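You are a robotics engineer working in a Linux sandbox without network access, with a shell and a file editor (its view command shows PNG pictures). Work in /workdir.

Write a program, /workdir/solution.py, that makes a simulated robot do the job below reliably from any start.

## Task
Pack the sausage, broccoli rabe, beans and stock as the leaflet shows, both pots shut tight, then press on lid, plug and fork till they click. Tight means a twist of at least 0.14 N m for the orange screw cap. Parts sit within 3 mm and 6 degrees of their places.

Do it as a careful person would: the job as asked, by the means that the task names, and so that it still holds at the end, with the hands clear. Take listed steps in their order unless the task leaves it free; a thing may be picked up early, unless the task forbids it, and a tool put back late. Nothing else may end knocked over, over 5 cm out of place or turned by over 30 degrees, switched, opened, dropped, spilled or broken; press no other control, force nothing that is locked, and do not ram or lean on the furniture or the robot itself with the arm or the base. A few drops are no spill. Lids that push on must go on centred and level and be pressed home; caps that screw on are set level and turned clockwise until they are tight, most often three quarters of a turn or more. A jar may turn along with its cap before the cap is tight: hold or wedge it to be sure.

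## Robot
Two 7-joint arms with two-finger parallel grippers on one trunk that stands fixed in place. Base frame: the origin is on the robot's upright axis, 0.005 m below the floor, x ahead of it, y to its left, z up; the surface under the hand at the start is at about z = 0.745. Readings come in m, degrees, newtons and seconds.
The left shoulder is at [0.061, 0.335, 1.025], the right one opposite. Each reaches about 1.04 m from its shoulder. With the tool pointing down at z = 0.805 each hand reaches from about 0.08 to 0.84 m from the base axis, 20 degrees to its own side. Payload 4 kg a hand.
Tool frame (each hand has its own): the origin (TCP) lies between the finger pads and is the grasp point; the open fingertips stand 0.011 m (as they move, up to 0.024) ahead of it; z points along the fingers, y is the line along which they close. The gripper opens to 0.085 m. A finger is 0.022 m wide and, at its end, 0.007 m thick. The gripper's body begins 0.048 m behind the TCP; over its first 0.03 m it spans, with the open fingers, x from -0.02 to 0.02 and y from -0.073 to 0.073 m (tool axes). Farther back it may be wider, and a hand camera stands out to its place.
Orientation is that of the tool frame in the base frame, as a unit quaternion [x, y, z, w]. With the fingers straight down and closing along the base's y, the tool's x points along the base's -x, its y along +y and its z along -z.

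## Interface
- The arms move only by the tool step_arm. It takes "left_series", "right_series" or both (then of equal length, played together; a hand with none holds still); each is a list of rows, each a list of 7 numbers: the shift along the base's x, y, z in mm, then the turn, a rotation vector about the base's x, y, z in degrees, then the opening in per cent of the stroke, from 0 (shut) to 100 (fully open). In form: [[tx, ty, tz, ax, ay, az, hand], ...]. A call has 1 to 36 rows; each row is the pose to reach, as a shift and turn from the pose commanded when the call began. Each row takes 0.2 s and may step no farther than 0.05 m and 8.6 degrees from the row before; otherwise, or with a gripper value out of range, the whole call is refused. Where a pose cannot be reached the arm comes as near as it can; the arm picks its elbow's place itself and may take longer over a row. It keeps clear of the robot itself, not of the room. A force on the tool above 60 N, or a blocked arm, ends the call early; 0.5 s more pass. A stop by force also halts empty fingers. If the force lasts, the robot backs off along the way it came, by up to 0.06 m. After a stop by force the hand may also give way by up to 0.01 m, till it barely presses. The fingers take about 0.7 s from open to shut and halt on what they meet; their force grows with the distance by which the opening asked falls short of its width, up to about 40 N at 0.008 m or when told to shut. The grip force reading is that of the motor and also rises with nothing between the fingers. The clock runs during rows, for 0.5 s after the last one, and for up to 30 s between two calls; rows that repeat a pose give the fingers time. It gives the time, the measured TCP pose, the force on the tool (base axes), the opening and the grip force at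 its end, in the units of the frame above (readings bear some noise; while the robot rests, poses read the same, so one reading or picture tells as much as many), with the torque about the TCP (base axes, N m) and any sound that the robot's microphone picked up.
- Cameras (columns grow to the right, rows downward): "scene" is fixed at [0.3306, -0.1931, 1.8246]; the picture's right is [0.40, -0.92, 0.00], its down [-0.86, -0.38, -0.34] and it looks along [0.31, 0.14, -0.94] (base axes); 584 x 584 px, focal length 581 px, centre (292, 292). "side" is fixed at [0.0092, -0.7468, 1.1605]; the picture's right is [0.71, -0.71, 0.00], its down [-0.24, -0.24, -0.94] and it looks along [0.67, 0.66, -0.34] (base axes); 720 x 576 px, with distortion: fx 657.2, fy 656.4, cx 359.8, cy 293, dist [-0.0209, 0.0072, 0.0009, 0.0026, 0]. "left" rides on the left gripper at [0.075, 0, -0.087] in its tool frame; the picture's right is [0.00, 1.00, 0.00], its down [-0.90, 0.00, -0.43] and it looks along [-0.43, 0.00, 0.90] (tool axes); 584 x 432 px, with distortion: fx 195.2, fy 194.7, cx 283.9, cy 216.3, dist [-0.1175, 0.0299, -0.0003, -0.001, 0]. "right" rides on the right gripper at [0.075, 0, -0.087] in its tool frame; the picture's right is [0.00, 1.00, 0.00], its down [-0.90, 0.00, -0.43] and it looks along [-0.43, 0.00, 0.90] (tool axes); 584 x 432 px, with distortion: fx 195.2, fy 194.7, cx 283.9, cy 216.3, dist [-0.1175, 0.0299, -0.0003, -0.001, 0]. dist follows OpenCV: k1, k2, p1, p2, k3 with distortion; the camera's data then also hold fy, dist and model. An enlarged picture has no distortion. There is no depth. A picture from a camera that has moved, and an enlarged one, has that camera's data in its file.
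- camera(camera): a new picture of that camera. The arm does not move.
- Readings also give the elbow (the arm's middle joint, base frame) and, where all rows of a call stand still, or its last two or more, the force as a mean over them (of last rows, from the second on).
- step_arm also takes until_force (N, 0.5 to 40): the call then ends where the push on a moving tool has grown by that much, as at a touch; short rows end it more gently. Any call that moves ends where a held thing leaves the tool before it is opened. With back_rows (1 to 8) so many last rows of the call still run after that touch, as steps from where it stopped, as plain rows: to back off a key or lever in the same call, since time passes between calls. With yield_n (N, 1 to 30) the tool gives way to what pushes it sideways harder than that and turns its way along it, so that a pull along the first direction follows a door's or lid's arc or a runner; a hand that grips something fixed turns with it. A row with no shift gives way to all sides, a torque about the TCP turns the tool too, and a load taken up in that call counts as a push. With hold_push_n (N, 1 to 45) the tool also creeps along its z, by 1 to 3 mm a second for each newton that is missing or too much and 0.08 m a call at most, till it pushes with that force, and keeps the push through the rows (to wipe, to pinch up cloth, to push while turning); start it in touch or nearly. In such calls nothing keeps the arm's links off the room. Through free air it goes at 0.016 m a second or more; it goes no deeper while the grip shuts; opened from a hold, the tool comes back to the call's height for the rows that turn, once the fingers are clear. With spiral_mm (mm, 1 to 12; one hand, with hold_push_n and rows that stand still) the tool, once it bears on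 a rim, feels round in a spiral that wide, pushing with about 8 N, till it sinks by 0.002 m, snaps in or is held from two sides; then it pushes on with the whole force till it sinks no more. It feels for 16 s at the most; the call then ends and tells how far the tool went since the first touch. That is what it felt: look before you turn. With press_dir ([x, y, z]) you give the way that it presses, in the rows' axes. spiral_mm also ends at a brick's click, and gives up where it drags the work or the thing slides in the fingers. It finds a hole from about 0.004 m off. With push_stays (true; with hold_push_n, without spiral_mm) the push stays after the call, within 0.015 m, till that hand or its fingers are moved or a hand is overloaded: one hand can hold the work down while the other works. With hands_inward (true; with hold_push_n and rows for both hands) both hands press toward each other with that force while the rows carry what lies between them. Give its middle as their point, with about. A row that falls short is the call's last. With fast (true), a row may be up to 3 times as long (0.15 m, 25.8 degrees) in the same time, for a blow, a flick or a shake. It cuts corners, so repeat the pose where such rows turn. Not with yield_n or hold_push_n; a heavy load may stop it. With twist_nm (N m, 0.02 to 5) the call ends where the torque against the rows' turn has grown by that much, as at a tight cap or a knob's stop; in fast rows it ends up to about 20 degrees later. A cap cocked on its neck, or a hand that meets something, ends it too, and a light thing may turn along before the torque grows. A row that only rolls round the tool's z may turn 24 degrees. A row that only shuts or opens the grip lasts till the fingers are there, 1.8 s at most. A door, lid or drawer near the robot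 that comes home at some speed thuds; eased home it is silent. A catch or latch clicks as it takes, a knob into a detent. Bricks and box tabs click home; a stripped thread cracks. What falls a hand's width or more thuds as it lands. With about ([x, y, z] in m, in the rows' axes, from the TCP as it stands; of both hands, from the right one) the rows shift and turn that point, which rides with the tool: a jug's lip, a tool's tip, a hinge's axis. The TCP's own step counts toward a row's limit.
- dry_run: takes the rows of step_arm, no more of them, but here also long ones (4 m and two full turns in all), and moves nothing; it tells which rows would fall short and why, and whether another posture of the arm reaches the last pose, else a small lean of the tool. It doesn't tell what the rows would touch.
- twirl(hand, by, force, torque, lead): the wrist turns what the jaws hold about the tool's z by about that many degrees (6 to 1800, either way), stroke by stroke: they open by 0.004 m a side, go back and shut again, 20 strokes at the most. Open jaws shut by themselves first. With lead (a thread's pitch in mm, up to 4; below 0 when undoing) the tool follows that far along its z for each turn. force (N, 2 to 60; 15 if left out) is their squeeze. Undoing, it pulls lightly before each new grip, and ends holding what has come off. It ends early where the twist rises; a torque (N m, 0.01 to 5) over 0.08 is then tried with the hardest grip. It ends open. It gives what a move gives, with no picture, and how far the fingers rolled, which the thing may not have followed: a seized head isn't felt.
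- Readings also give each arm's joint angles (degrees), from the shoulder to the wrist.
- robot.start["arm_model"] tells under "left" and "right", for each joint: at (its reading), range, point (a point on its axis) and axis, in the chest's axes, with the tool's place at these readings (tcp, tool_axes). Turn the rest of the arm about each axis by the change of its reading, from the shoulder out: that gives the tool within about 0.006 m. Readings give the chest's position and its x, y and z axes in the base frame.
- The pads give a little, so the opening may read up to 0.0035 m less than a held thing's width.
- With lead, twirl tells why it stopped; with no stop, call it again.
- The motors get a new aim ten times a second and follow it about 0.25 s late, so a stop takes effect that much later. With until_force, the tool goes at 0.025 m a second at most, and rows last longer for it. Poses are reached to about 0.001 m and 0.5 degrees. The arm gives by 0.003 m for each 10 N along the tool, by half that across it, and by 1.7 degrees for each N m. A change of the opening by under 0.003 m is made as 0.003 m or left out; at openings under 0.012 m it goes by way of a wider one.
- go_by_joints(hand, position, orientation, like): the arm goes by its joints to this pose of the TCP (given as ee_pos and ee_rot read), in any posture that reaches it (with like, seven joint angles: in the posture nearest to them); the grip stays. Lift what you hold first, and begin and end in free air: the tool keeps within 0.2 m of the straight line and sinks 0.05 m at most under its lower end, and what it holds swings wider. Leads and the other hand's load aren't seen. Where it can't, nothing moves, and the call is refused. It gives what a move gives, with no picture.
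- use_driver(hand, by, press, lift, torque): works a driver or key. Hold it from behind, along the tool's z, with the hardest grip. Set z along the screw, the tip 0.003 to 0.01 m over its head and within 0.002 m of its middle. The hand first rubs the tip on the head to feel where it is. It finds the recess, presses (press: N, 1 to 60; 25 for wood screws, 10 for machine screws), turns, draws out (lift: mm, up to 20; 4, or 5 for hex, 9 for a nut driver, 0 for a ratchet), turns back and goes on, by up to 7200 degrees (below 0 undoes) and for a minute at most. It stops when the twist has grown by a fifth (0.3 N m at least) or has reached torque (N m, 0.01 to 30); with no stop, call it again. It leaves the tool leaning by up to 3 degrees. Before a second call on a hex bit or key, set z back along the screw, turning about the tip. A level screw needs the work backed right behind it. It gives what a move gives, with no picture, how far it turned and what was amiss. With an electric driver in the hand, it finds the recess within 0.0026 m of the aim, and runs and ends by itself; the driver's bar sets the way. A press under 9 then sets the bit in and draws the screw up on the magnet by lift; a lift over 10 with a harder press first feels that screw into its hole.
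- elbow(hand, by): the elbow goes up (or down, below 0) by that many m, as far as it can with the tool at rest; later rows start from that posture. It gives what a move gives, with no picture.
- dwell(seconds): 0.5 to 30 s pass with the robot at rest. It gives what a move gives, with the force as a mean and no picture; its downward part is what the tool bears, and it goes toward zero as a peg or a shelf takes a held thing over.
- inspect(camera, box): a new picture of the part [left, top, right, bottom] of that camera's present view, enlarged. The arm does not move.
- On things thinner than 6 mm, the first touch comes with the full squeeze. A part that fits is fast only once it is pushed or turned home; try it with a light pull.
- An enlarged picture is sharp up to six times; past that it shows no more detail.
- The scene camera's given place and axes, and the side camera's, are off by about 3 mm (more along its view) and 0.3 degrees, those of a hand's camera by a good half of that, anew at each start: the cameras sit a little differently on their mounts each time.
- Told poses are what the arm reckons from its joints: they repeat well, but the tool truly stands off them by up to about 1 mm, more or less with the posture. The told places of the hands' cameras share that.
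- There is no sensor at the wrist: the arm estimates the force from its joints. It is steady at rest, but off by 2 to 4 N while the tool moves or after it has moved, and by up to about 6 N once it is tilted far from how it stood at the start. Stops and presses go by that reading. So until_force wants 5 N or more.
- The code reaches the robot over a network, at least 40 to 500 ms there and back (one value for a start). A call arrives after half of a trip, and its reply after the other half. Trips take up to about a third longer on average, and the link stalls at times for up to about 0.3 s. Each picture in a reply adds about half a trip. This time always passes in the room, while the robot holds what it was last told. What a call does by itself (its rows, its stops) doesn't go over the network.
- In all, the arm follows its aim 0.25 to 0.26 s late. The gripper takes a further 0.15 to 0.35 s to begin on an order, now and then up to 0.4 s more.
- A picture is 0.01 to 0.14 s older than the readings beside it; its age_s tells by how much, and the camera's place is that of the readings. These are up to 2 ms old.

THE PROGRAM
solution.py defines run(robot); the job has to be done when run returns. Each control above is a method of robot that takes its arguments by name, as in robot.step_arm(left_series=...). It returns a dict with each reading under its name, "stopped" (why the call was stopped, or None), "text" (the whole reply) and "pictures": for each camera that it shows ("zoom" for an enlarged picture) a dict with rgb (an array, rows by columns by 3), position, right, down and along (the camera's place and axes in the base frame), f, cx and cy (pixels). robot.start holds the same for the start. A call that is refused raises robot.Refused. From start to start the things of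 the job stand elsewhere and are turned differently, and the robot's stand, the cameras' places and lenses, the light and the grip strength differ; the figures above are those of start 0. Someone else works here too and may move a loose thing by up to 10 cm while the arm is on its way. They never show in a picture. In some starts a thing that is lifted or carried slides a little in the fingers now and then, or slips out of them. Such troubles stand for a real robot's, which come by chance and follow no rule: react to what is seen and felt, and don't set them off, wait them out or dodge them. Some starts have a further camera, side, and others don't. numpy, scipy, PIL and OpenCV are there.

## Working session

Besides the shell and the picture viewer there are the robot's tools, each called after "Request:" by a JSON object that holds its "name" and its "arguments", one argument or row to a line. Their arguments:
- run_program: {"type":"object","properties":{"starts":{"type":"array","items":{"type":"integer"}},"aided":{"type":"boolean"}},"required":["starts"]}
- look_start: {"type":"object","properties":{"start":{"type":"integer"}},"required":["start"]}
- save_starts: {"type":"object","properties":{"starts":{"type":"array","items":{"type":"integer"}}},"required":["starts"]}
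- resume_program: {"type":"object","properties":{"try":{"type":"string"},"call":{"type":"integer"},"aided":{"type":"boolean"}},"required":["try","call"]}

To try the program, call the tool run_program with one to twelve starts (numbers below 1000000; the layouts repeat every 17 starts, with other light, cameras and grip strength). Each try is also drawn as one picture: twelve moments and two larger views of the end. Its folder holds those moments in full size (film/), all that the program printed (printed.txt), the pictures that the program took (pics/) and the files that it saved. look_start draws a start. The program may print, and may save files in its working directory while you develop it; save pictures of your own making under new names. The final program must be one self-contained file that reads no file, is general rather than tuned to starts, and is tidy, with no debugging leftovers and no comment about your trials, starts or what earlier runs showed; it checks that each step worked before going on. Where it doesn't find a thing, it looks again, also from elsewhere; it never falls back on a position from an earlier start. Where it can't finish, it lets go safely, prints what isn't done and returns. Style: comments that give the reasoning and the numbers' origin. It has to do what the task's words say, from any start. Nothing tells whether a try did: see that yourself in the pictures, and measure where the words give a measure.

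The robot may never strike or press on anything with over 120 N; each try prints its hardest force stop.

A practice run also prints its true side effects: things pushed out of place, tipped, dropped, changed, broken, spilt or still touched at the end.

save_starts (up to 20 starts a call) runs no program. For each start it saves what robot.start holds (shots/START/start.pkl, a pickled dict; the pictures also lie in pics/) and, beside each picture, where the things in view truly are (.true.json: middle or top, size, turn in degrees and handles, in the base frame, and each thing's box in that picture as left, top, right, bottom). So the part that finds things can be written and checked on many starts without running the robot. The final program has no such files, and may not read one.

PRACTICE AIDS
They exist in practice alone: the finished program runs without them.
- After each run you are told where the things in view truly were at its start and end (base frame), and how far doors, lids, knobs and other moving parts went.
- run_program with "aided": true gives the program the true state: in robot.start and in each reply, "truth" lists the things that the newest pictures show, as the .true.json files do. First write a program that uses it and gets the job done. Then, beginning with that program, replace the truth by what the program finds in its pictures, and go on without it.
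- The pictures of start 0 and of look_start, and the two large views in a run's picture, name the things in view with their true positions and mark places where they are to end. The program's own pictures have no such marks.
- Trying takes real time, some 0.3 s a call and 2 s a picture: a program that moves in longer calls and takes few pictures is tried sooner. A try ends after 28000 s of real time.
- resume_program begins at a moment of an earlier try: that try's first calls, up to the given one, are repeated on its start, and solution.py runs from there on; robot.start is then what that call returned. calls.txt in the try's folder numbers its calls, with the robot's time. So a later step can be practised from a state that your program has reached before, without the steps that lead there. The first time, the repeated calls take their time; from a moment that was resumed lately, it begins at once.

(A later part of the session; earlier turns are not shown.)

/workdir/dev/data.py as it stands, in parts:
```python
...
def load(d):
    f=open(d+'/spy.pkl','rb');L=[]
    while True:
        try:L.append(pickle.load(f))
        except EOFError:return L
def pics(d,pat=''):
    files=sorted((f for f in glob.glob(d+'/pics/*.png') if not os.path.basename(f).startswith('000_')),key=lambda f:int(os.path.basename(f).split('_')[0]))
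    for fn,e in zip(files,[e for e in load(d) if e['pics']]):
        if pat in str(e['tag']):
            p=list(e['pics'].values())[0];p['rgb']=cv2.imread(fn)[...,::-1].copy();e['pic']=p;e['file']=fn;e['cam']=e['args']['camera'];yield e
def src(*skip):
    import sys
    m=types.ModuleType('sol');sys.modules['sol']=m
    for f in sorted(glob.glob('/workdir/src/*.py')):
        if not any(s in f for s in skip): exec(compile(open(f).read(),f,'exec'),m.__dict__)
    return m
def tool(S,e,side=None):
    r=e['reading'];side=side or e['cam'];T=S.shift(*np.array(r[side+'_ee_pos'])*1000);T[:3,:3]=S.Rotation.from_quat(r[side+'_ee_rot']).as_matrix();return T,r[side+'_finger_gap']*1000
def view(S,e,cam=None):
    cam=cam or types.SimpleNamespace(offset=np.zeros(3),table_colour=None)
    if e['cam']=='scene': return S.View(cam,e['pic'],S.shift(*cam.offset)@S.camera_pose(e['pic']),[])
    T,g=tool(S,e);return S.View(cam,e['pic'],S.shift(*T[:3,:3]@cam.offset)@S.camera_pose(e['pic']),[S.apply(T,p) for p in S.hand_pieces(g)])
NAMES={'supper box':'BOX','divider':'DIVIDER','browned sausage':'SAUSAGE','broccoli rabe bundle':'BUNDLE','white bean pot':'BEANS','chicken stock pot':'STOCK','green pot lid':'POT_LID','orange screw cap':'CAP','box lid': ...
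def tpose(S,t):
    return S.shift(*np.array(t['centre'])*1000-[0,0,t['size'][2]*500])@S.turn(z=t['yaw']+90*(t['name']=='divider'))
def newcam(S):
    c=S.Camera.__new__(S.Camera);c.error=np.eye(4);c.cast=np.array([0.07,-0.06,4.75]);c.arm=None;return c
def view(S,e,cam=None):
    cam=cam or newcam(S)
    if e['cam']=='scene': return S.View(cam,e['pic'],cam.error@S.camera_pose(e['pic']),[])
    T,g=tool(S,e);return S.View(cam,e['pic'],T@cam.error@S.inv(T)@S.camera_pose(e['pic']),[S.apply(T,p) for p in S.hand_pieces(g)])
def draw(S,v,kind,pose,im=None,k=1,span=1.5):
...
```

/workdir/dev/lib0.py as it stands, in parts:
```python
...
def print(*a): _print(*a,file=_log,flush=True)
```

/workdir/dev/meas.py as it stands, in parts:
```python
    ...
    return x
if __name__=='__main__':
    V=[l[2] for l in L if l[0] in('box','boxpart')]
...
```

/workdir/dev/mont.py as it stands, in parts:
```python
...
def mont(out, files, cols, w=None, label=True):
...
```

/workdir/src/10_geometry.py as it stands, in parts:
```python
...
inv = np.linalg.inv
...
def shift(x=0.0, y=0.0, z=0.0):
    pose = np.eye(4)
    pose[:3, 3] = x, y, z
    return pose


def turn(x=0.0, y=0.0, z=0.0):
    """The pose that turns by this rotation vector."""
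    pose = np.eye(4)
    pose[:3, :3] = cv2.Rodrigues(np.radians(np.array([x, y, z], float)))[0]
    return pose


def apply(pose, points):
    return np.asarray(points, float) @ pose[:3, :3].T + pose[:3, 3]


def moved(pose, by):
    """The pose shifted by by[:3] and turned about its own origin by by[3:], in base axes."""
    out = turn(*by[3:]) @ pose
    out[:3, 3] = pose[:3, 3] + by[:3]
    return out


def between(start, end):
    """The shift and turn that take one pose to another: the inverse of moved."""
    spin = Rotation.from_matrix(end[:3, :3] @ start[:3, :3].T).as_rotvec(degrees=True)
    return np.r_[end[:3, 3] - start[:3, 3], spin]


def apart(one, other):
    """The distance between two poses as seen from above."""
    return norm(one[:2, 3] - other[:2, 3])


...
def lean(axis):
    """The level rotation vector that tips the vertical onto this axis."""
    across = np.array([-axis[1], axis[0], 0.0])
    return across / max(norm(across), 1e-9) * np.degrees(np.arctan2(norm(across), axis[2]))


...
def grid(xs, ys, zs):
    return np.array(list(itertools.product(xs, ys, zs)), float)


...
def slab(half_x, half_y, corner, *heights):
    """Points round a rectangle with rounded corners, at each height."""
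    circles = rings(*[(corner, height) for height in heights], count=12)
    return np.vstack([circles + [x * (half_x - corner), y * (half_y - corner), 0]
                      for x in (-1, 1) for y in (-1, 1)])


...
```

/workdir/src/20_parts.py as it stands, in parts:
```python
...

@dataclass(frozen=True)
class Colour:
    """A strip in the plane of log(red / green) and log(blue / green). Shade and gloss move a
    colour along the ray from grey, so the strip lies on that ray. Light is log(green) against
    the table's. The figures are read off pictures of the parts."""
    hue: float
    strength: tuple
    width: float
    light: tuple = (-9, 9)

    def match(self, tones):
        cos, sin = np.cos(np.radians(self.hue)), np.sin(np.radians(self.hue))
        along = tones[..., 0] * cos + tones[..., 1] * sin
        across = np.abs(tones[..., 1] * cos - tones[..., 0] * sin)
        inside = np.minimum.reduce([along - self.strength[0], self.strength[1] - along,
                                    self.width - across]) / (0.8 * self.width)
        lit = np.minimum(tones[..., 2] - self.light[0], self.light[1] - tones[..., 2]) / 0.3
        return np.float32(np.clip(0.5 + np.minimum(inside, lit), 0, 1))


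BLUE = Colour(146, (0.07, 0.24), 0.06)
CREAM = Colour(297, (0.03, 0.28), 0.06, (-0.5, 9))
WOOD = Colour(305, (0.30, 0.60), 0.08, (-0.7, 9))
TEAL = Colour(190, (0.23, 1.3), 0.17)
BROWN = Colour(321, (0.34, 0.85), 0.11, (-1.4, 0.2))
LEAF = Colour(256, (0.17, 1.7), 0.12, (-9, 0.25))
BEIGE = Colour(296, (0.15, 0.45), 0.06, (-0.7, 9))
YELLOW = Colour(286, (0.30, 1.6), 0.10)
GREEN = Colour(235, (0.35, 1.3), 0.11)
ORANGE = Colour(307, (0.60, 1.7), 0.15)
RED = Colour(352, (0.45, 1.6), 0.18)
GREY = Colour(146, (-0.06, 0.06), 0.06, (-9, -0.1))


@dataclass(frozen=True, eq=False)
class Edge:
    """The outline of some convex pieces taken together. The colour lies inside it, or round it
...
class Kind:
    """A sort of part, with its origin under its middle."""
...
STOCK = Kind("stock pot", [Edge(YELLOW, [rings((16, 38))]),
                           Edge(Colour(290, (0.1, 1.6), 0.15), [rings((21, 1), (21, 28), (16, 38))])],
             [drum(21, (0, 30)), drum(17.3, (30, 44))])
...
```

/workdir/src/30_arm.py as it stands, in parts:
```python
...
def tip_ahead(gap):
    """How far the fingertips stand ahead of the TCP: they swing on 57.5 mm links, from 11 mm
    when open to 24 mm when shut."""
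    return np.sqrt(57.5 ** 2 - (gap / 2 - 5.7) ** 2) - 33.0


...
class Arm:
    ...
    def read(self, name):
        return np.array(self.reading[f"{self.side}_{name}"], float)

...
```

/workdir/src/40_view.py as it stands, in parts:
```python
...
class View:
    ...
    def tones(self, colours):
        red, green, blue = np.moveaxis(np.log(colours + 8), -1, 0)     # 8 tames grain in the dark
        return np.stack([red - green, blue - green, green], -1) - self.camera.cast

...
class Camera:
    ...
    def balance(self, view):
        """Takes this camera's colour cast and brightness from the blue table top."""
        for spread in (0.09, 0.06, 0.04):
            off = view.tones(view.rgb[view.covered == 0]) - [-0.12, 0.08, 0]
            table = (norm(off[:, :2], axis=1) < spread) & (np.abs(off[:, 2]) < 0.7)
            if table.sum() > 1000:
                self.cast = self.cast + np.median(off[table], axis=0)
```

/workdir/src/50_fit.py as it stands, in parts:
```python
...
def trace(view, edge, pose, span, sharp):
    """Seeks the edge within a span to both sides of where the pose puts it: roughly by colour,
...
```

View /workdir/tmp/a.png

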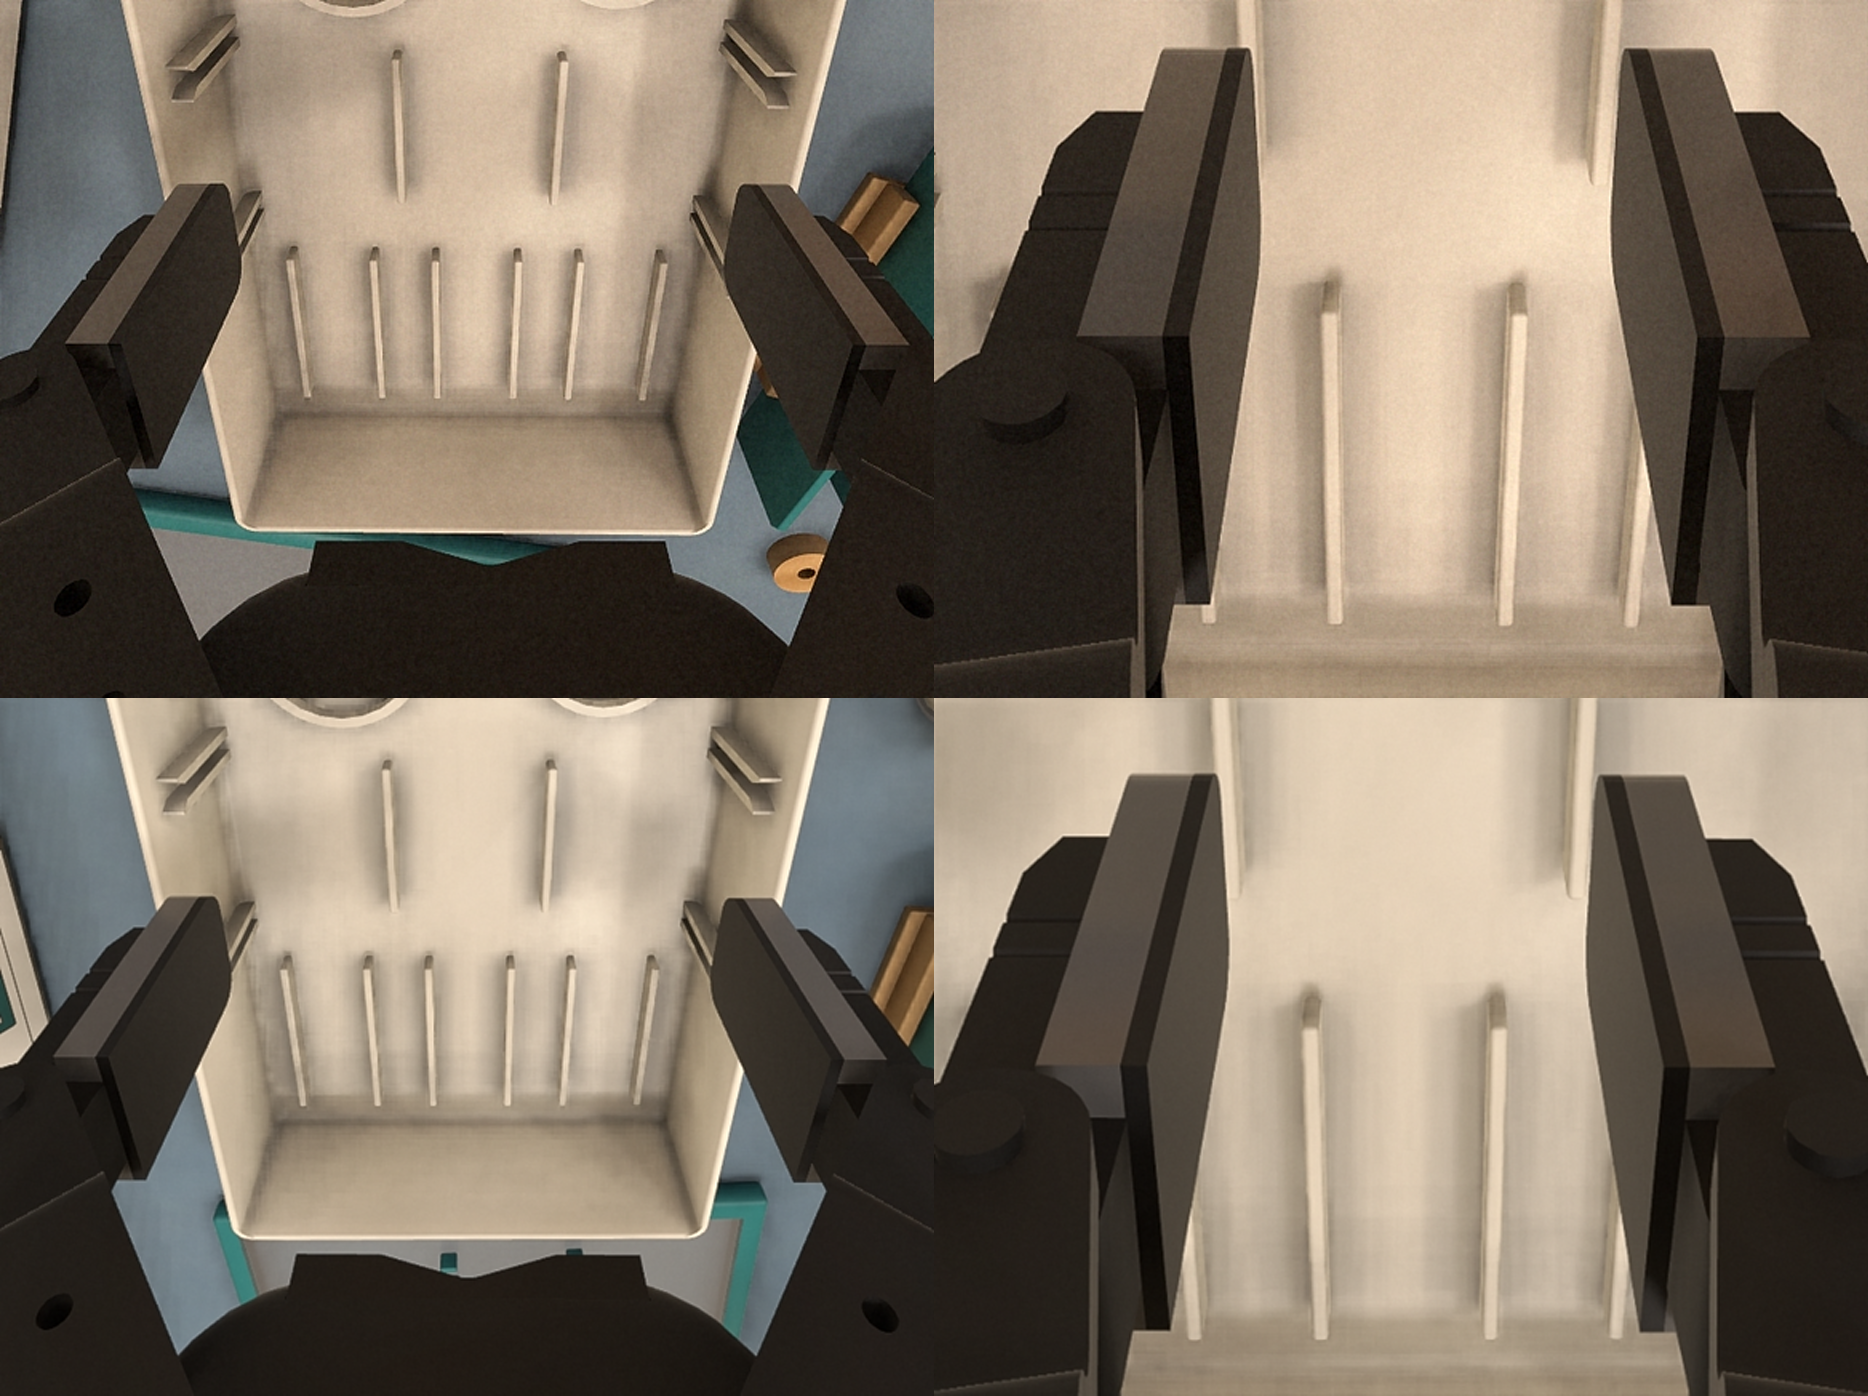

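```bash
cd /workdir && cat >> dev/data.py <<'E'
def calibrated(S,d,verbose=False,gapidx=0):
    L=list(pics(d));C={}
    for name in('scene','left','right'):
        c=C[name]=newcam(S);E=[e for e in L if e['cam']==name];c.balance(view(S,E[0],c))
        if name=='scene':continue
        eb=[e for e in E if e['tag']=='wide supper box'][0];B=tpose(S,[t for t in eb['truth'] if t['name']=='supper box'][0])
        ef=[e for e in E if e['tag']=='finger'][gapidx];T,g=tool(S,ef);Tb,_=tool(S,eb)
        pads=S.Kind('pads',[S.Edge(S.Colour(0,(-1,1),.5,(-9,-.1)),[S.grid((-11,11),(s*g/2,s*(g/2+7.5)),(S.tip_ahead(g),S.tip_ahead(g)-20)) for s in(1,-1)])],[])
        for it in range(2):
            v=view(S,ef,c);v.covered[:]=0;P,sup=S.fit(v,pads,T,[5,5,5,.01,.01,.3],4)
            c.error=S.inv(P)@T@c.error
            v=view(S,eb,c);Q,sb=S.fit(v,S.BOX,B,[9,9,9,.3,.3,5],8)
            if it==0: c.error=S.inv(Tb)@S.moved(Tb,np.r_[0,0,0,-S.lean(Q[:3,2])])@c.error
        if verbose: print(d[-3:],name,'g %.2f'%g,S.between(np.eye(4),c.error).round(2),round(sup,2),'box',S.between(B,Q).round(2),round(sb,2))
    return L,C
E
cat > tmp/f.py <<'E'
import sys;sys.path.insert(0,'dev')
from data import *
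np.set_printoptions(suppress=True,linewidth=200)
S=src()
for d in sorted(glob.glob('runs/01[78]_*')): calibrated(S,d,True)
for d in sorted(glob.glob('runs/01[78]_*'))[:2]: calibrated(S,d,True,2)
E
time python tmp/f.py
```

```text
103 left g 85.10 [ 1.53 -0.85 -0.57 -0.12 -0.02 -0.25] 0.55 box [ 0.51  0.75  1.2   0.03  0.01 -0.11] 0.97
103 right g 85.10 [ 0.17  2.3  -0.29 -0.12  0.1  -0.15] 0.63 box [ 0.59  1.14 -0.08  0.02  0.03 -0.32] 0.97
101 left g 85.20 [-2.95 -1.66  0.65  0.17  0.    0.08] 0.65 box [ 0.65 -0.5   0.19 -0.03  0.01 -0.38] 0.98
101 right g 85.20 [-0.55  1.06  1.18 -0.01 -0.05  0.07] 0.56 box [ 0.7   0.86  0.79  0.02 -0.   -0.36] 0.98
106 left g 85.20 [ 1.01  0.86  3.13  0.09  0.17 -0.06] 0.66 box [ 1.45  0.18 -0.48 -0.01  0.03 -0.39] 0.98
106 right g 85.20 [-0.24  0.54 -1.86 -0.   -0.   -0.01] 0.61 box [ 1.03  0.04 -0.63  0.   -0.   -0.19] 0.98
107 left g 85.10 [ 2.7  -0.16 -0.62 -0.05  0.09 -0.21] 0.53 box [ 4.26 -3.13  4.    0.02  0.02  0.41] 0.99
107 right g 85.10 [ 0.59 -0.02 -2.27 -0.07  0.01 -0.08] 0.66 box [ 1.19  1.38 -0.67  0.02 -0.    0.18] 0.98
111 left g 85.10 [-0.23  0.12  0.94  0.05  0.02 -0.06] 0.56 box [ 0.94 -0.59 -1.16 -0.    0.01  0.26] 0.98
111 right g 85.10 [-1.46 -1.78  0.83 -0.01 -0.16  0.04] 0.61 box [ 0.74  0.84 -0.85  0.04 -0.04  0.58] 0.99
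112 left g 85.20 [-1.05 -1.18  4.5   0.09  0.04  0.06] 0.53 box [-0.22 -0.6   0.25 -0.02  0.01  0.31] 0.98
112 right g 85.20 [-1.25 -1.6  -2.09 -0.02  0.15  0.06] 0.47 box [-0.1  -1.28  0.06 -0.04  0.08  0.19] 0.97
115 left g 85.30 [ 0.97 -0.12  1.01 -0.01  0.01 -0.04] 0.61 box [ 2.14 -0.58 -0.11  0.    0.01 -0.07] 0.97
115 right g 85.30 [ 2.54 -0.66 -5.66 -0.12  0.03 -0.05] 0.65 box [ 1.67  0.02 -0.01  0.03  0.03 -0.17] 0.97
116 left g 85.20 [ 2.99 -0.31 -2.93 -0.08  0.   -0.1 ] 0.6 box [ 1.19 -0.41  0.42  0.09 -0.06 -0.35] 0.97
116 right g 85.20 [ 1.63  0.54 -0.39 -0.16  0.01 -0.04] 0.44 box [ 2.17  2.83  2.74  0.03  0.02 -0.28] 0.99
103 left g 59.70 [ 2.67 -0.25  0.93 -0.15  0.   -0.02] 0.78 box [ 1.68 -0.27 -0.07  0.03 -0.01 -0.35] 0.97
103 right g 60.00 [ 0.33  2.43  0.77 -0.12  0.1  -0.1 ] 0.81 box [ 1.06  1.29 -1.02  0.02  0.03 -0.37] 0.97
101 left g 59.60 [-2.65 -1.8   1.26  0.17  0.    0.01] 0.79 box [ 0.98 -0.44 -0.42 -0.03  0.01 -0.31] 0.98
101 right g 60.40 [ 0.03  1.18  1.94  0.01 -0.03 -0.09] 0.74 box [ 1.51  1.19  0.27  0.01 -0.02 -0.19] 0.98
real	0m5.098s
user	0m4.969s
sys	0m0.304s
```

```bash
cd /workdir && sed -i 's/\[5,5,5,.01,.01,.3\],4)/[5,5,5,.01,.01,.2],8)/; s/gapidx=0/gapidx=2/' dev/data.py && sed -i 's/            c.error=S.inv(P)@T@c.error/            c.error=S.inv(P)@T@c.error;c.im=draw(S,v,pads,P,k=1.6)/' dev/data.py && cat > tmp/f.py <<'E'
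import sys;sys.path.insert(0,'dev')
from data import *;from mont import mont
np.set_printoptions(suppress=True,linewidth=200)
S=src();ims=[]
for d in sorted(glob.glob('runs/01[78]_*')): L,C=calibrated(S,d,True);ims+=[C['left'].im]
mont('tmp/a.png',ims[2:4],2)
E
time python tmp/f.py
```

```text
103 left g 59.70 [ 2.67 -0.25  0.93 -0.15  0.01 -0.02] 0.8 box [ 1.68 -0.27 -0.08  0.03 -0.01 -0.35] 0.97
103 right g 60.00 [ 0.32  2.43  0.78 -0.13  0.09 -0.08] 0.81 box [ 1.04  1.28 -1.02  0.02  0.04 -0.39] 0.97
101 left g 59.60 [-2.64 -1.8   1.26  0.16  0.    0.01] 0.79 box [ 0.99 -0.44 -0.42 -0.03  0.01 -0.3 ] 0.98
101 right g 60.40 [ 0.02  1.19  1.95  0.   -0.03 -0.05] 0.74 box [ 1.48  1.21  0.26  0.01 -0.02 -0.23] 0.98
106 left g 60.40 [ 1.42  0.9   3.51  0.09  0.17 -0.04] 0.82 box [ 1.87  0.12 -0.86 -0.01  0.03 -0.41] 0.98
106 right g 60.80 [ 0.75  0.55 -2.01 -0.01 -0.01  0.01] 0.82 box [ 1.38  0.37  0.24 -0.    0.   -0.2 ] 0.98
107 left g 59.60 [-0.61 -2.74  4.91 -0.05  0.09 -0.02] 0.72 box [ 1.99  0.39 -1.52  0.02  0.02  0.23] 0.98
107 right g 60.70 [ 1.3  -0.04 -2.52 -0.08  0.   -0.05] 0.8 box [ 1.63  1.71 -0.2   0.02  0.01  0.15] 0.98
111 left g 60.50 [ 0.41  0.19  0.77  0.05  0.02 -0.03] 0.81 box [ 1.54 -0.87 -1.   -0.01  0.    0.22] 0.98
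111 right g 60.50 [-0.97 -2.05  1.32 -0.01 -0.16  0.06] 0.84 box [ 0.93  1.37 -1.34  0.04 -0.04  0.56] 0.99
112 left g 60.70 [ 0.64 -1.2   5.39  0.1   0.03  0.03] 0.79 box [ 1.5  -1.37 -0.01 -0.02  0.02  0.34] 0.98
112 right g 60.50 [ 0.81 -1.72 -1.8  -0.01  0.17  0.02] 0.78 box [ 1.73 -0.3   0.49 -0.03  0.07  0.23] 0.97
115 left g 60.80 [ 1.54 -0.31  1.36 -0.01  0.02 -0.02] 0.82 box [ 2.74 -0.57 -0.46  0.    0.01 -0.08] 0.97
115 right g 59.90 [ 2.6  -0.75 -4.96 -0.13  0.03 -0.04] 0.73 box [ 1.86  0.26 -0.64  0.03  0.03 -0.17] 0.97
116 left g 60.40 [ 3.85 -0.27 -3.31 -0.14 -0.01 -0.08] 0.74 box [ 1.52 -0.85  1.18  0.08 -0.04 -0.39] 0.97
116 right g 60.40 [-0.26  2.35  2.05 -0.16  0.01 -0.05] 0.81 box [ 1.29  0.7   0.01  0.03  0.02 -0.27] 0.99
real	0m5.003s
user	0m4.967s
sys	0m0.253s
```

View /workdir/tmp/a.png

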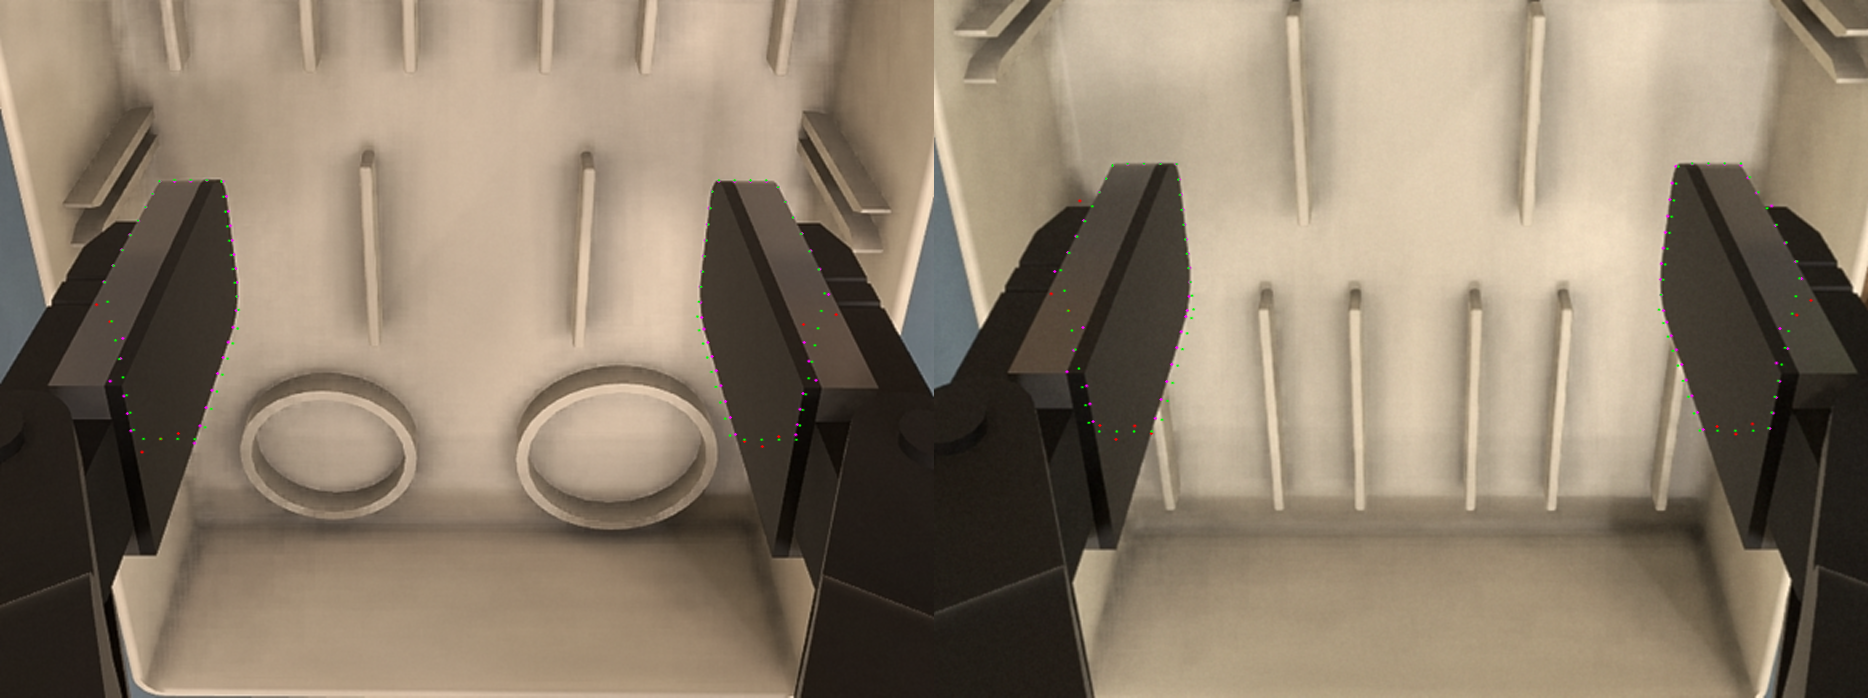

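```bash
cd /workdir && python - <<'E'
p='dev/data.py';s=open(p).read()
s=s.replace("[S.grid((-11,11),(s*g/2,s*(g/2+7.5)),(S.tip_ahead(g),S.tip_ahead(g)-20)) for s in(1,-1)]","[S.apply(S.shift(z=S.tip_ahead(g)+PAD[2]-15)@S.turn(x=90),S.slab(11,15,PAD[0],s*(g/2+PAD[1]),s*(g/2+7.5))) for s in(1,-1)]")
s+="PAD=[3.2,0,0]\n"
s=s.replace("        if verbose: print","        c.err=Tb[:3,:3].T@S.between(B,Q)[:3];c.yaw=S.between(B,Q)[5]\n        if verbose: print")
open(p,'w').write(s)
E
cat > tmp/f.py <<'E'
import sys;sys.path.insert(0,'dev')
from data import *;import data
np.set_printoptions(suppress=True,linewidth=200,precision=2)
S=src()
for gi in(1,2):
  for pad in([3.2,0,0],[3.2,0,-.5],[4,0,0]):
    data.PAD[:]=pad;E=[];K=[]
    for d in sorted(glob.glob('runs/01[78]_*')):
        L,C=calibrated(S,d,gapidx=gi);E+=[C[s].err for s in('left','right')];K+=[C[s].error[:3,3] for s in('left','right')]
    print(gi,pad,np.mean(E,0),np.std(E,0),np.mean(K,0))
E
time python tmp/f.py
```

```text
1 [3.2, 0, 0] [ 0.88 -0.02 -0.04] [0.59 0.56 0.58] [-0.05 -0.23 -0.16]
1 [3.2, 0, -0.5] [ 0.87 -0.04 -0.53] [0.6  0.56 0.58] [-0.06 -0.23 -0.65]
1 [4, 0, 0] [ 0.47 -0.02  0.04] [0.57 0.55 0.63] [-0.46 -0.22 -0.08]
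2 [3.2, 0, 0] [ 0.62 -0.05  0.39] [0.5  0.55 0.45] [-0.3  -0.26  0.27]
2 [3.2, 0, -0.5] [ 0.62 -0.06 -0.1 ] [0.5  0.55 0.46] [-0.31 -0.26 -0.23]
2 [4, 0, 0] [ 0.33 -0.02  0.24] [0.5  0.55 0.48] [-0.59 -0.22  0.12]
real	0m24.650s
user	0m24.285s
sys	0m0.692s
```

```bash
cd /workdir && sed -i 's/^PAD=.*/PAD=[3.5,0,-0.2]/' dev/data.py && cat > dev/near.py <<'E'
import sys;sys.path.insert(0,'dev')
from data import *;from mont import mont
np.set_printoptions(suppress=True,linewidth=200,precision=2)
S=src()
def cases(kind,tag='near'):
    fn='tmp/cal.pkl'
    if not os.path.exists(fn): pickle.dump({d:{k:(c.error,c.cast) for k,c in calibrated(S,d)[1].items()} for d in sorted(glob.glob('runs/01[78]_*'))},open(fn,'wb'))
    for d,K in pickle.load(open(fn,'rb')).items():
        name=[n for n in NAMES if NAMES[n]==kind][0]
        for e in pics(d,tag+' '+name):
            c=newcam(S);c.error,c.cast=K[e['cam']];v=view(S,e,c);T,_=tool(S,e)
            ts=[t for t in e['truth'] if t['name']==name]
            if not ts:continue
            t=min(ts,key=lambda t:S.apart(tpose(S,t),T))
            if S.apart(tpose(S,t),T)<40: yield d,v,t,T
if __name__=='__main__':
  ims=[];n=int(sys.argv[1])
  for kind in sys.argv[2:]:
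    K=getattr(S,kind);rng=np.random.default_rng(0);E=[];mine=[]
    for d,v,t,T in cases(kind):
        P0=tpose(S,t);G=S.moved(P0,rng.normal(size=6)*[2.5,2.5,0,0,0,3*(K.period>0)*(.3 if kind in('BOX','LID','DIVIDER') else 1)])
        P,sup=S.fit(v,K,G,[9,9,9,.01,.01,8],8);e=S.between(P0,P)
        if not t['tilt']:E.append(np.r_[T[:3,:3].T@e[:3]*[1,1,-1],e[5]*(K.period>0),sup])
        im=draw(S,v,K,P);cv2.putText(im,'%s %.2f %s'%(d[-3:],sup,e[:3].round(1)),(5,20),0,.6,(255,255,0),2);mine.append((np.abs(e[:3]).max(),im))
    print(kind,len(E),np.median(E,0),np.std(E,0),'minsup',np.min(E,0)[4].round(2));mine.sort(key=lambda x:-x[0]);ims+=[m[1] for m in mine[:n]]
  mont('tmp/a.png',ims,3)
E
time python dev/near.py 1 BOX DIVIDER SAUSAGE BUNDLE BEANS STOCK POT_LID CAP LID PLUG FORK
```

```text
BOX 16 [ 0.51 -0.11 -0.07 -0.21  0.98] [0.49 0.57 0.43 0.29 0.01] minsup 0.96
DIVIDER 8 [ 0.2   0.2  -0.86 -0.3   0.69] [0.33 0.37 0.92 0.36 0.04] minsup 0.6
SAUSAGE 6 [ 2.39 -0.04  4.41 -0.04  0.99] [0.43 0.29 0.41 0.23 0.02] minsup 0.94
BUNDLE 7 [ -6.6    0.07 -14.43   0.     0.95] [1.25 1.11 4.82 0.   0.04] minsup 0.9
BEANS 7 [-0.37  0.11  5.81  0.    0.51] [0.51 0.38 0.62 0.   0.03] minsup 0.45
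STOCK 8 [-1.71 -0.22 -4.97  0.    0.75] [0.91 0.56 1.14 0.   0.09] minsup 0.55
POT_LID 8 [-1.08 -0.2  -2.7   0.    0.96] [0.43 0.56 0.54 0.   0.04] minsup 0.86
CAP 7 [ 0.33 -0.15  0.45  0.    0.96] [0.25 0.48 0.66 0.   0.03] minsup 0.91
LID 7 [ 0.47 -0.28 -0.27 -0.04  0.91] [0.27 0.31 0.25 0.26 0.09] minsup 0.74
PLUG 7 [-1.3  -0.43 -4.03  0.    0.92] [1.12 0.5  1.76 0.   0.05] minsup 0.83
FORK 8 [-0.38 -0.66 -2.57  0.12  0.64] [1.64 1.95 4.3  1.06 0.15] minsup 0.46
real	0m8.730s
user	0m8.742s
sys	0m0.204s
```

View /workdir/tmp/a.png

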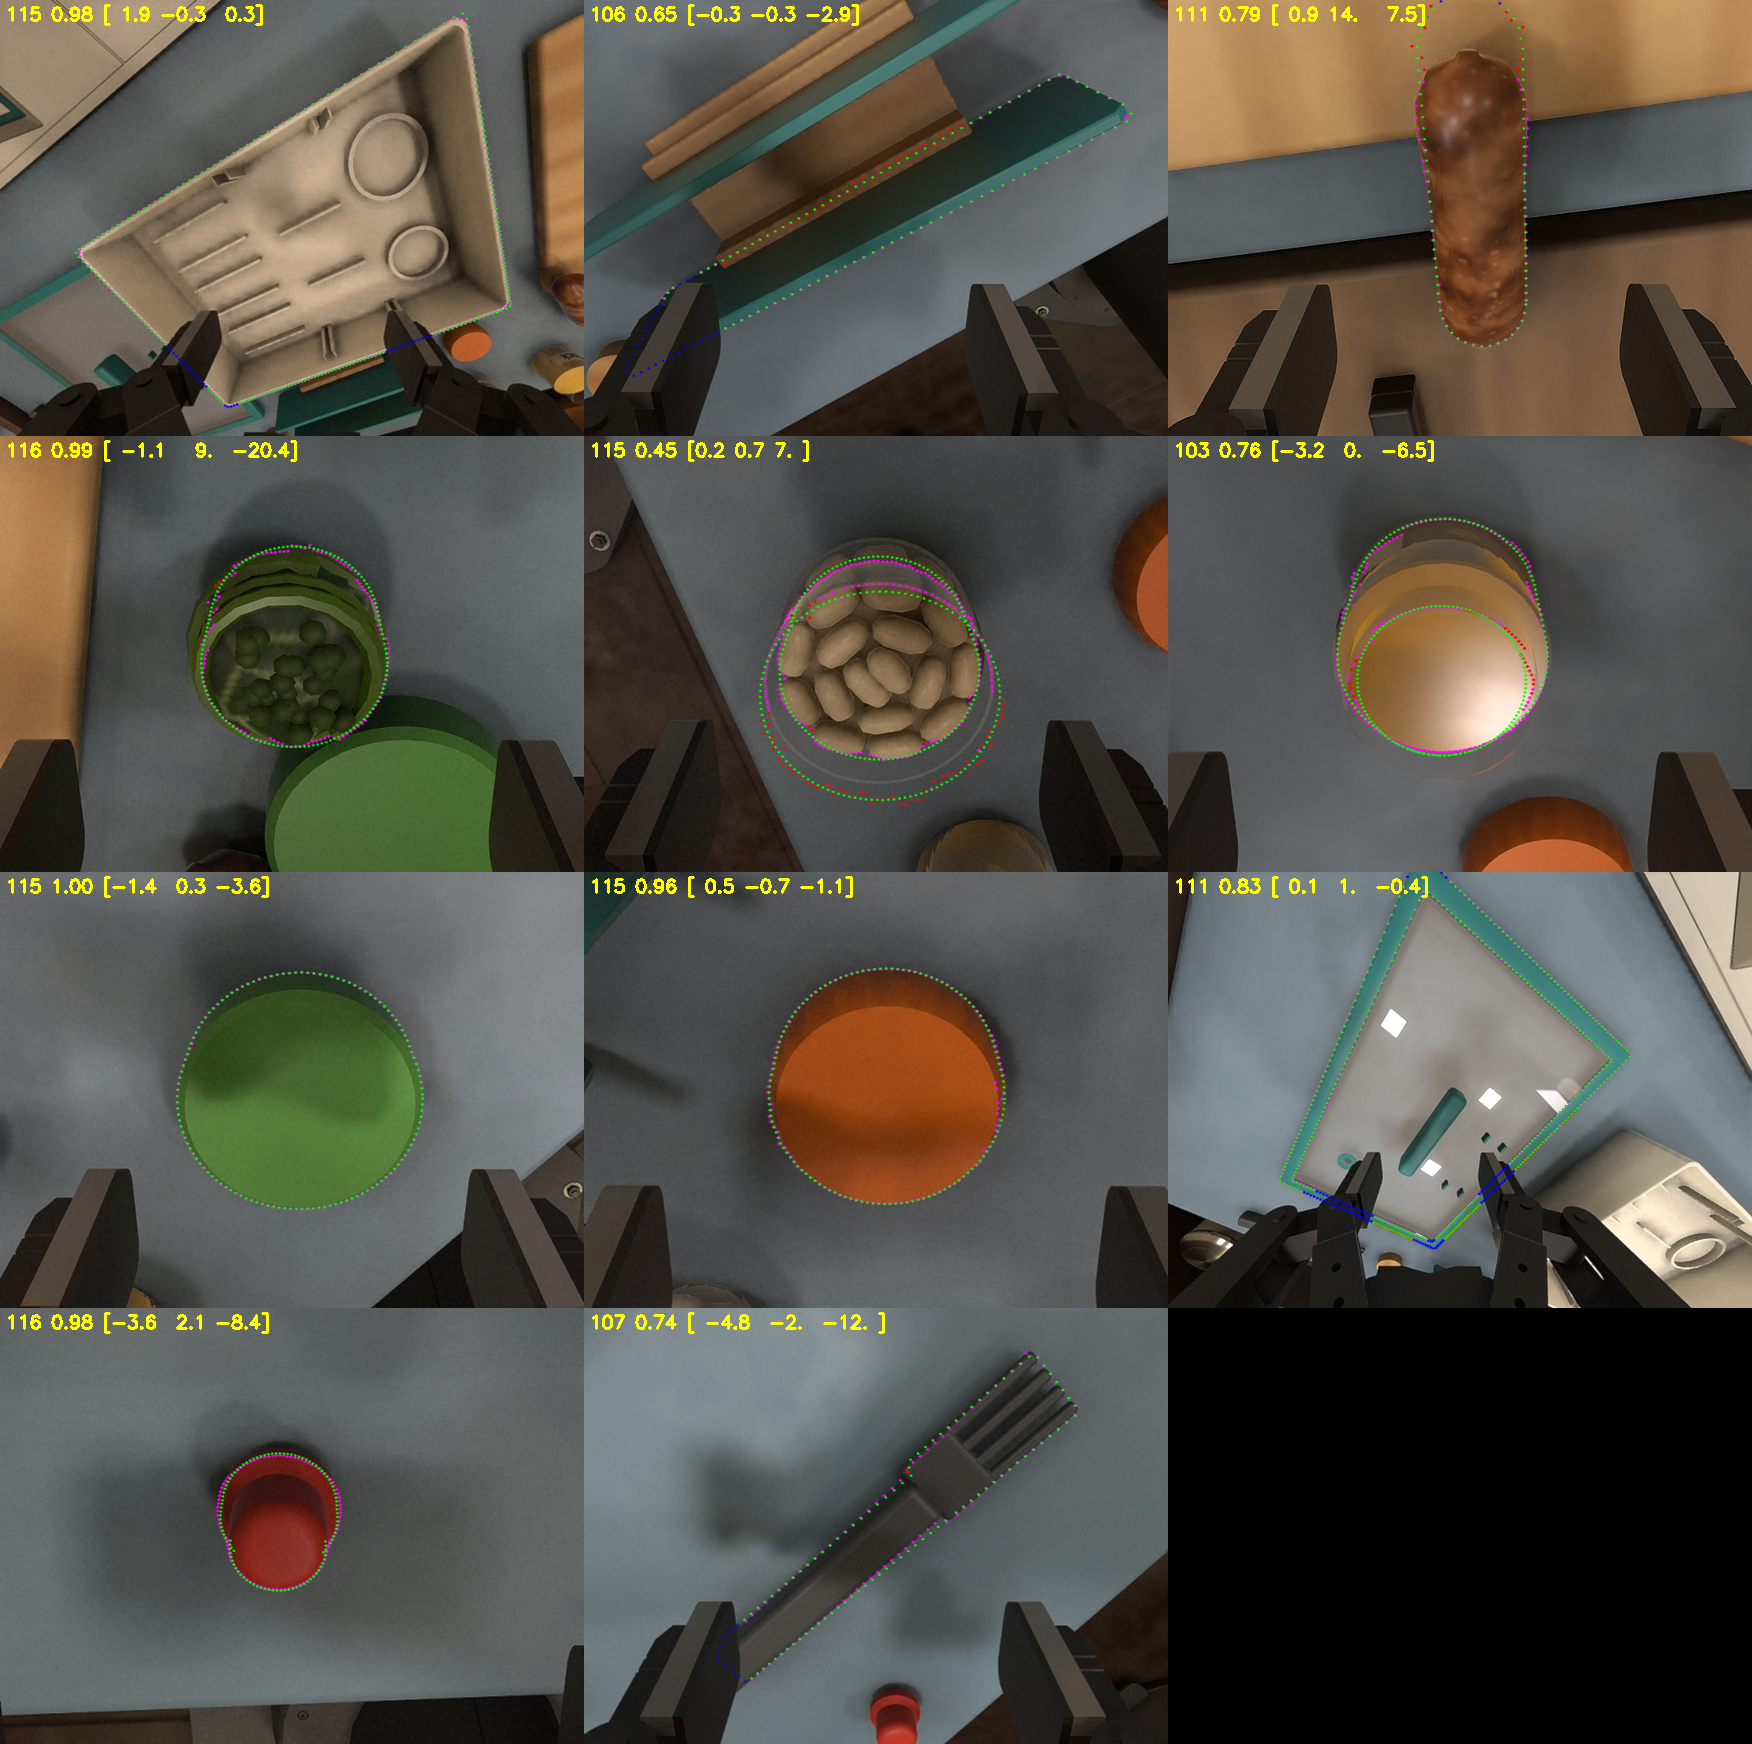

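```bash
cd /workdir && python - <<'E'
p='src/20_parts.py';s=open(p).read()
a=s.index('@dataclass(frozen=True)\nclass Colour');b=s.index('@dataclass(frozen=True, eq=False)\nclass Edge')
s=s[:a]+'''@dataclass(frozen=True)
class Colour:
    """A wedge in the plane of log(red / green) and log(blue / green). Shade and gloss move a
    colour along the ray from grey, so the wedge lies on that ray. Light is log(green) against
    the table's. The figures are read off pictures of the parts."""
    hue: float
    strength: tuple
    light: tuple = (-9, 9)
    spread: float = 0.1

    def match(self, tones):
        cos, sin = np.cos(np.radians(self.hue)), np.sin(np.radians(self.hue))
        along = tones[..., 0] * cos + tones[..., 1] * sin
        across = np.abs(tones[..., 1] * cos - tones[..., 0] * sin)
        width = 0.05 + self.spread * np.abs(along)
        inside = np.minimum.reduce([along - self.strength[0], self.strength[1] - along,
                                    width - across]) / (0.8 * width)
        lit = np.minimum(tones[..., 2] - self.light[0], self.light[1] - tones[..., 2]) / 0.3
        return np.float32(np.clip(0.5 + np.minimum(inside, lit), 0, 1))


BLUE = Colour(146, (0.065, 0.24))
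CREAM = Colour(297, (0.03, 0.28), (-0.5, 9))
WOOD = Colour(305, (0.30, 0.60), (-0.7, 9))
TEAL = Colour(188, (0.22, 1.3), spread=0.25)
BROWN = Colour(322, (0.32, 0.85), (-1.4, 0.2))
LEAF = Colour(253, (0.10, 1.7), (-9, 0.25))
BEIGE = Colour(296, (0.15, 0.45), (-0.7, 9))
YELLOW = Colour(286, (0.30, 1.6))
GREEN = Colour(234, (0.30, 1.3))
ORANGE = Colour(307, (0.60, 1.7))
RED = Colour(352, (0.45, 1.6), spread=0.15)
GREY = Colour(146, (-0.06, 0.06), (-9, -0.1))


'''+s[b:]
s=s.replace("Colour(290, (0.1, 1.6), 0.15)","Colour(290, (0.06, 1.6), spread=0.2)")
open(p,'w').write(s)
p='dev/data.py';s=open(p).read();s=s.replace("S.Colour(0,(-1,1),.5,(-9,-.1))","S.Colour(300,(-1,1),(-9,-.1),2)");open(p,'w').write(s)
E
cat > dev/tune.py <<'E'
from near import *
from scipy.optimize import least_squares
R=S.rings;Ed=S.Edge
AMB=S.Colour(290,(0.06,1.6),spread=.2)
def caps(r,l,e): return S.apply(S.shift(z=12.5)@S.turn(y=90),R(*[(r*np.cos(a),s*(l-e+e*np.sin(a))) for s in(-1,1) for a in np.radians([0,20,40,60,80])],count=24))
M=dict(
SAUSAGE=([12.6,47.5,12],lambda p:[Ed(S.BROWN,[caps(*p)])]),
BUNDLE=([19,2,19.5,14,18,22],lambda p:[Ed(S.LEAF,[R(p[0:2],p[2:4],p[4:6])])]),
BEANS=([22,5,23,27,25,36],lambda p:[Ed(S.BEIGE,[R(p[0:2],p[2:4])]),Ed(S.BEIGE,[R(p[4:6])],'line')]),
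STOCK=([16,35,21,1,20.5,28],lambda p:[Ed(S.YELLOW,[R(p[0:2])]),Ed(AMB,[R(p[0:2],p[2:4],p[4:6])])]),
POT_LID=([28.5,0,28.5,13,27.5,15],lambda p:[Ed(S.GREEN,[R(p[0:2],p[2:4],p[4:6])])]),
CAP=([21,0,21,12,19.5,15],lambda p:[Ed(S.ORANGE,[R(p[0:2],p[2:4],p[4:6])])]),
PLUG=([9,4.5,8,7,18,5,20],lambda p:[Ed(S.RED,[R(p[0:2],(p[0],p[2])),R((p[3],8),p[3:5],p[5:7])])]),
FORK=([-70,7,0,12,23,70,11,0,4],lambda p:[Ed(S.GREY,[S.grid((p[0],22),(-p[1],p[1]),p[2:4]),S.grid(p[4:6],(-p[6],p[6]),p[7:9])])]),
DIVIDER=([84,2,0,46],lambda p:[Ed(S.TEAL,[S.slab(p[0],p[1],.8,p[2],p[3])])]),
)
def tune(kind,p0,mk,C):
    p0=np.array(p0,float);p=p0.copy();K0=getattr(S,kind);Ps=[P for v,P in C]
    for span in(2.5,2.5,1.5,1.5):
        obs=[];eds=mk(p)
        for i,(v,P0) in enumerate(C):
            for j,ed in enumerate(eds):
                pt,o,off,m=S.trace(v,ed,Ps[i],span,True);k=m>.3;pt,o,off,m=pt[k],o[k],off[k],m[k]
                which=np.argmin([np.abs((o@S.apply(Ps[i],pc).T).max(1)-(o*pt).sum(1)) for pc in ed.pieces],0)
                obs.append((i,j,o,(o*pt).sum(1)+off,m/np.sqrt(len(k)/20),which))
        def f(x):
            eds=mk(x[:len(p)]);D=x[len(p):].reshape(-1,3);r=[(x[:len(p)]-p0)/3*.2,(D/[.55,.55,.45]).ravel()*.2]
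            for i,j,o,c,m,w in obs:
                P=S.shift(*D[i])@C[i][1];e=(np.array([(o@S.apply(P,pc).T).max(1) for pc in eds[j].pieces])[w,np.arange(len(w))]-c);r.append(e/np.sqrt(1+(e/.6)**2)*m)
            return np.concatenate(r)
        x=least_squares(f,np.r_[p,np.ravel([P[:3,3]-c[1][:3,3] for P,c in zip(Ps,C)])],diff_step=None,max_nfev=15).x;p=x[:len(p)];Ps=[S.shift(*d)@c[1] for d,c in zip(x[len(p):].reshape(-1,3),C)]
    print(kind,p);return [draw(S,v,S.Kind('',mk(p),[]),P) for (v,_),P in zip(C,Ps)]
if __name__=='__main__':
  ims=[]
  for kind in sys.argv[2:]:
    C=[(v,S.shift(*T[:3,0]*.4)@tpose(S,t)) for d,v,t,T in cases(kind) if not t['tilt']]
    ims+=tune(kind,*M[kind],C)[:int(sys.argv[1])]
  mont('tmp/a.png',ims,3)
E
time python dev/tune.py 1 SAUSAGE POT_LID CAP PLUG FORK DIVIDER;  python dev/tune.py 3 BUNDLE BEANS STOCK
```

```text
SAUSAGE [13.15 47.84 13.18]
POT_LID [28.23 -0.43 28.38 13.11 28.41 13.21]
CAP [20.95  0.58 21.31  8.8  19.91 14.81]
PLUG [ 9.02  6.35  6.45  6.92 17.12  5.   20.  ]
FORK [-69.83   6.73   1.52  10.77  23.92  69.73  10.77   6.71   6.73]
DIVIDER [83.61  2.27  2.29 45.  ]
BUNDLE [18.11  6.06 19.61 13.75 18.83 19.26]
BEANS [22.61  3.12 23.31 29.07 25.03 36.01]
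STOCK [17.6  33.22 20.3  -0.59 20.19 28.79]
real	0m4.894s
user	0m8.170s
sys	0m0.132s
```

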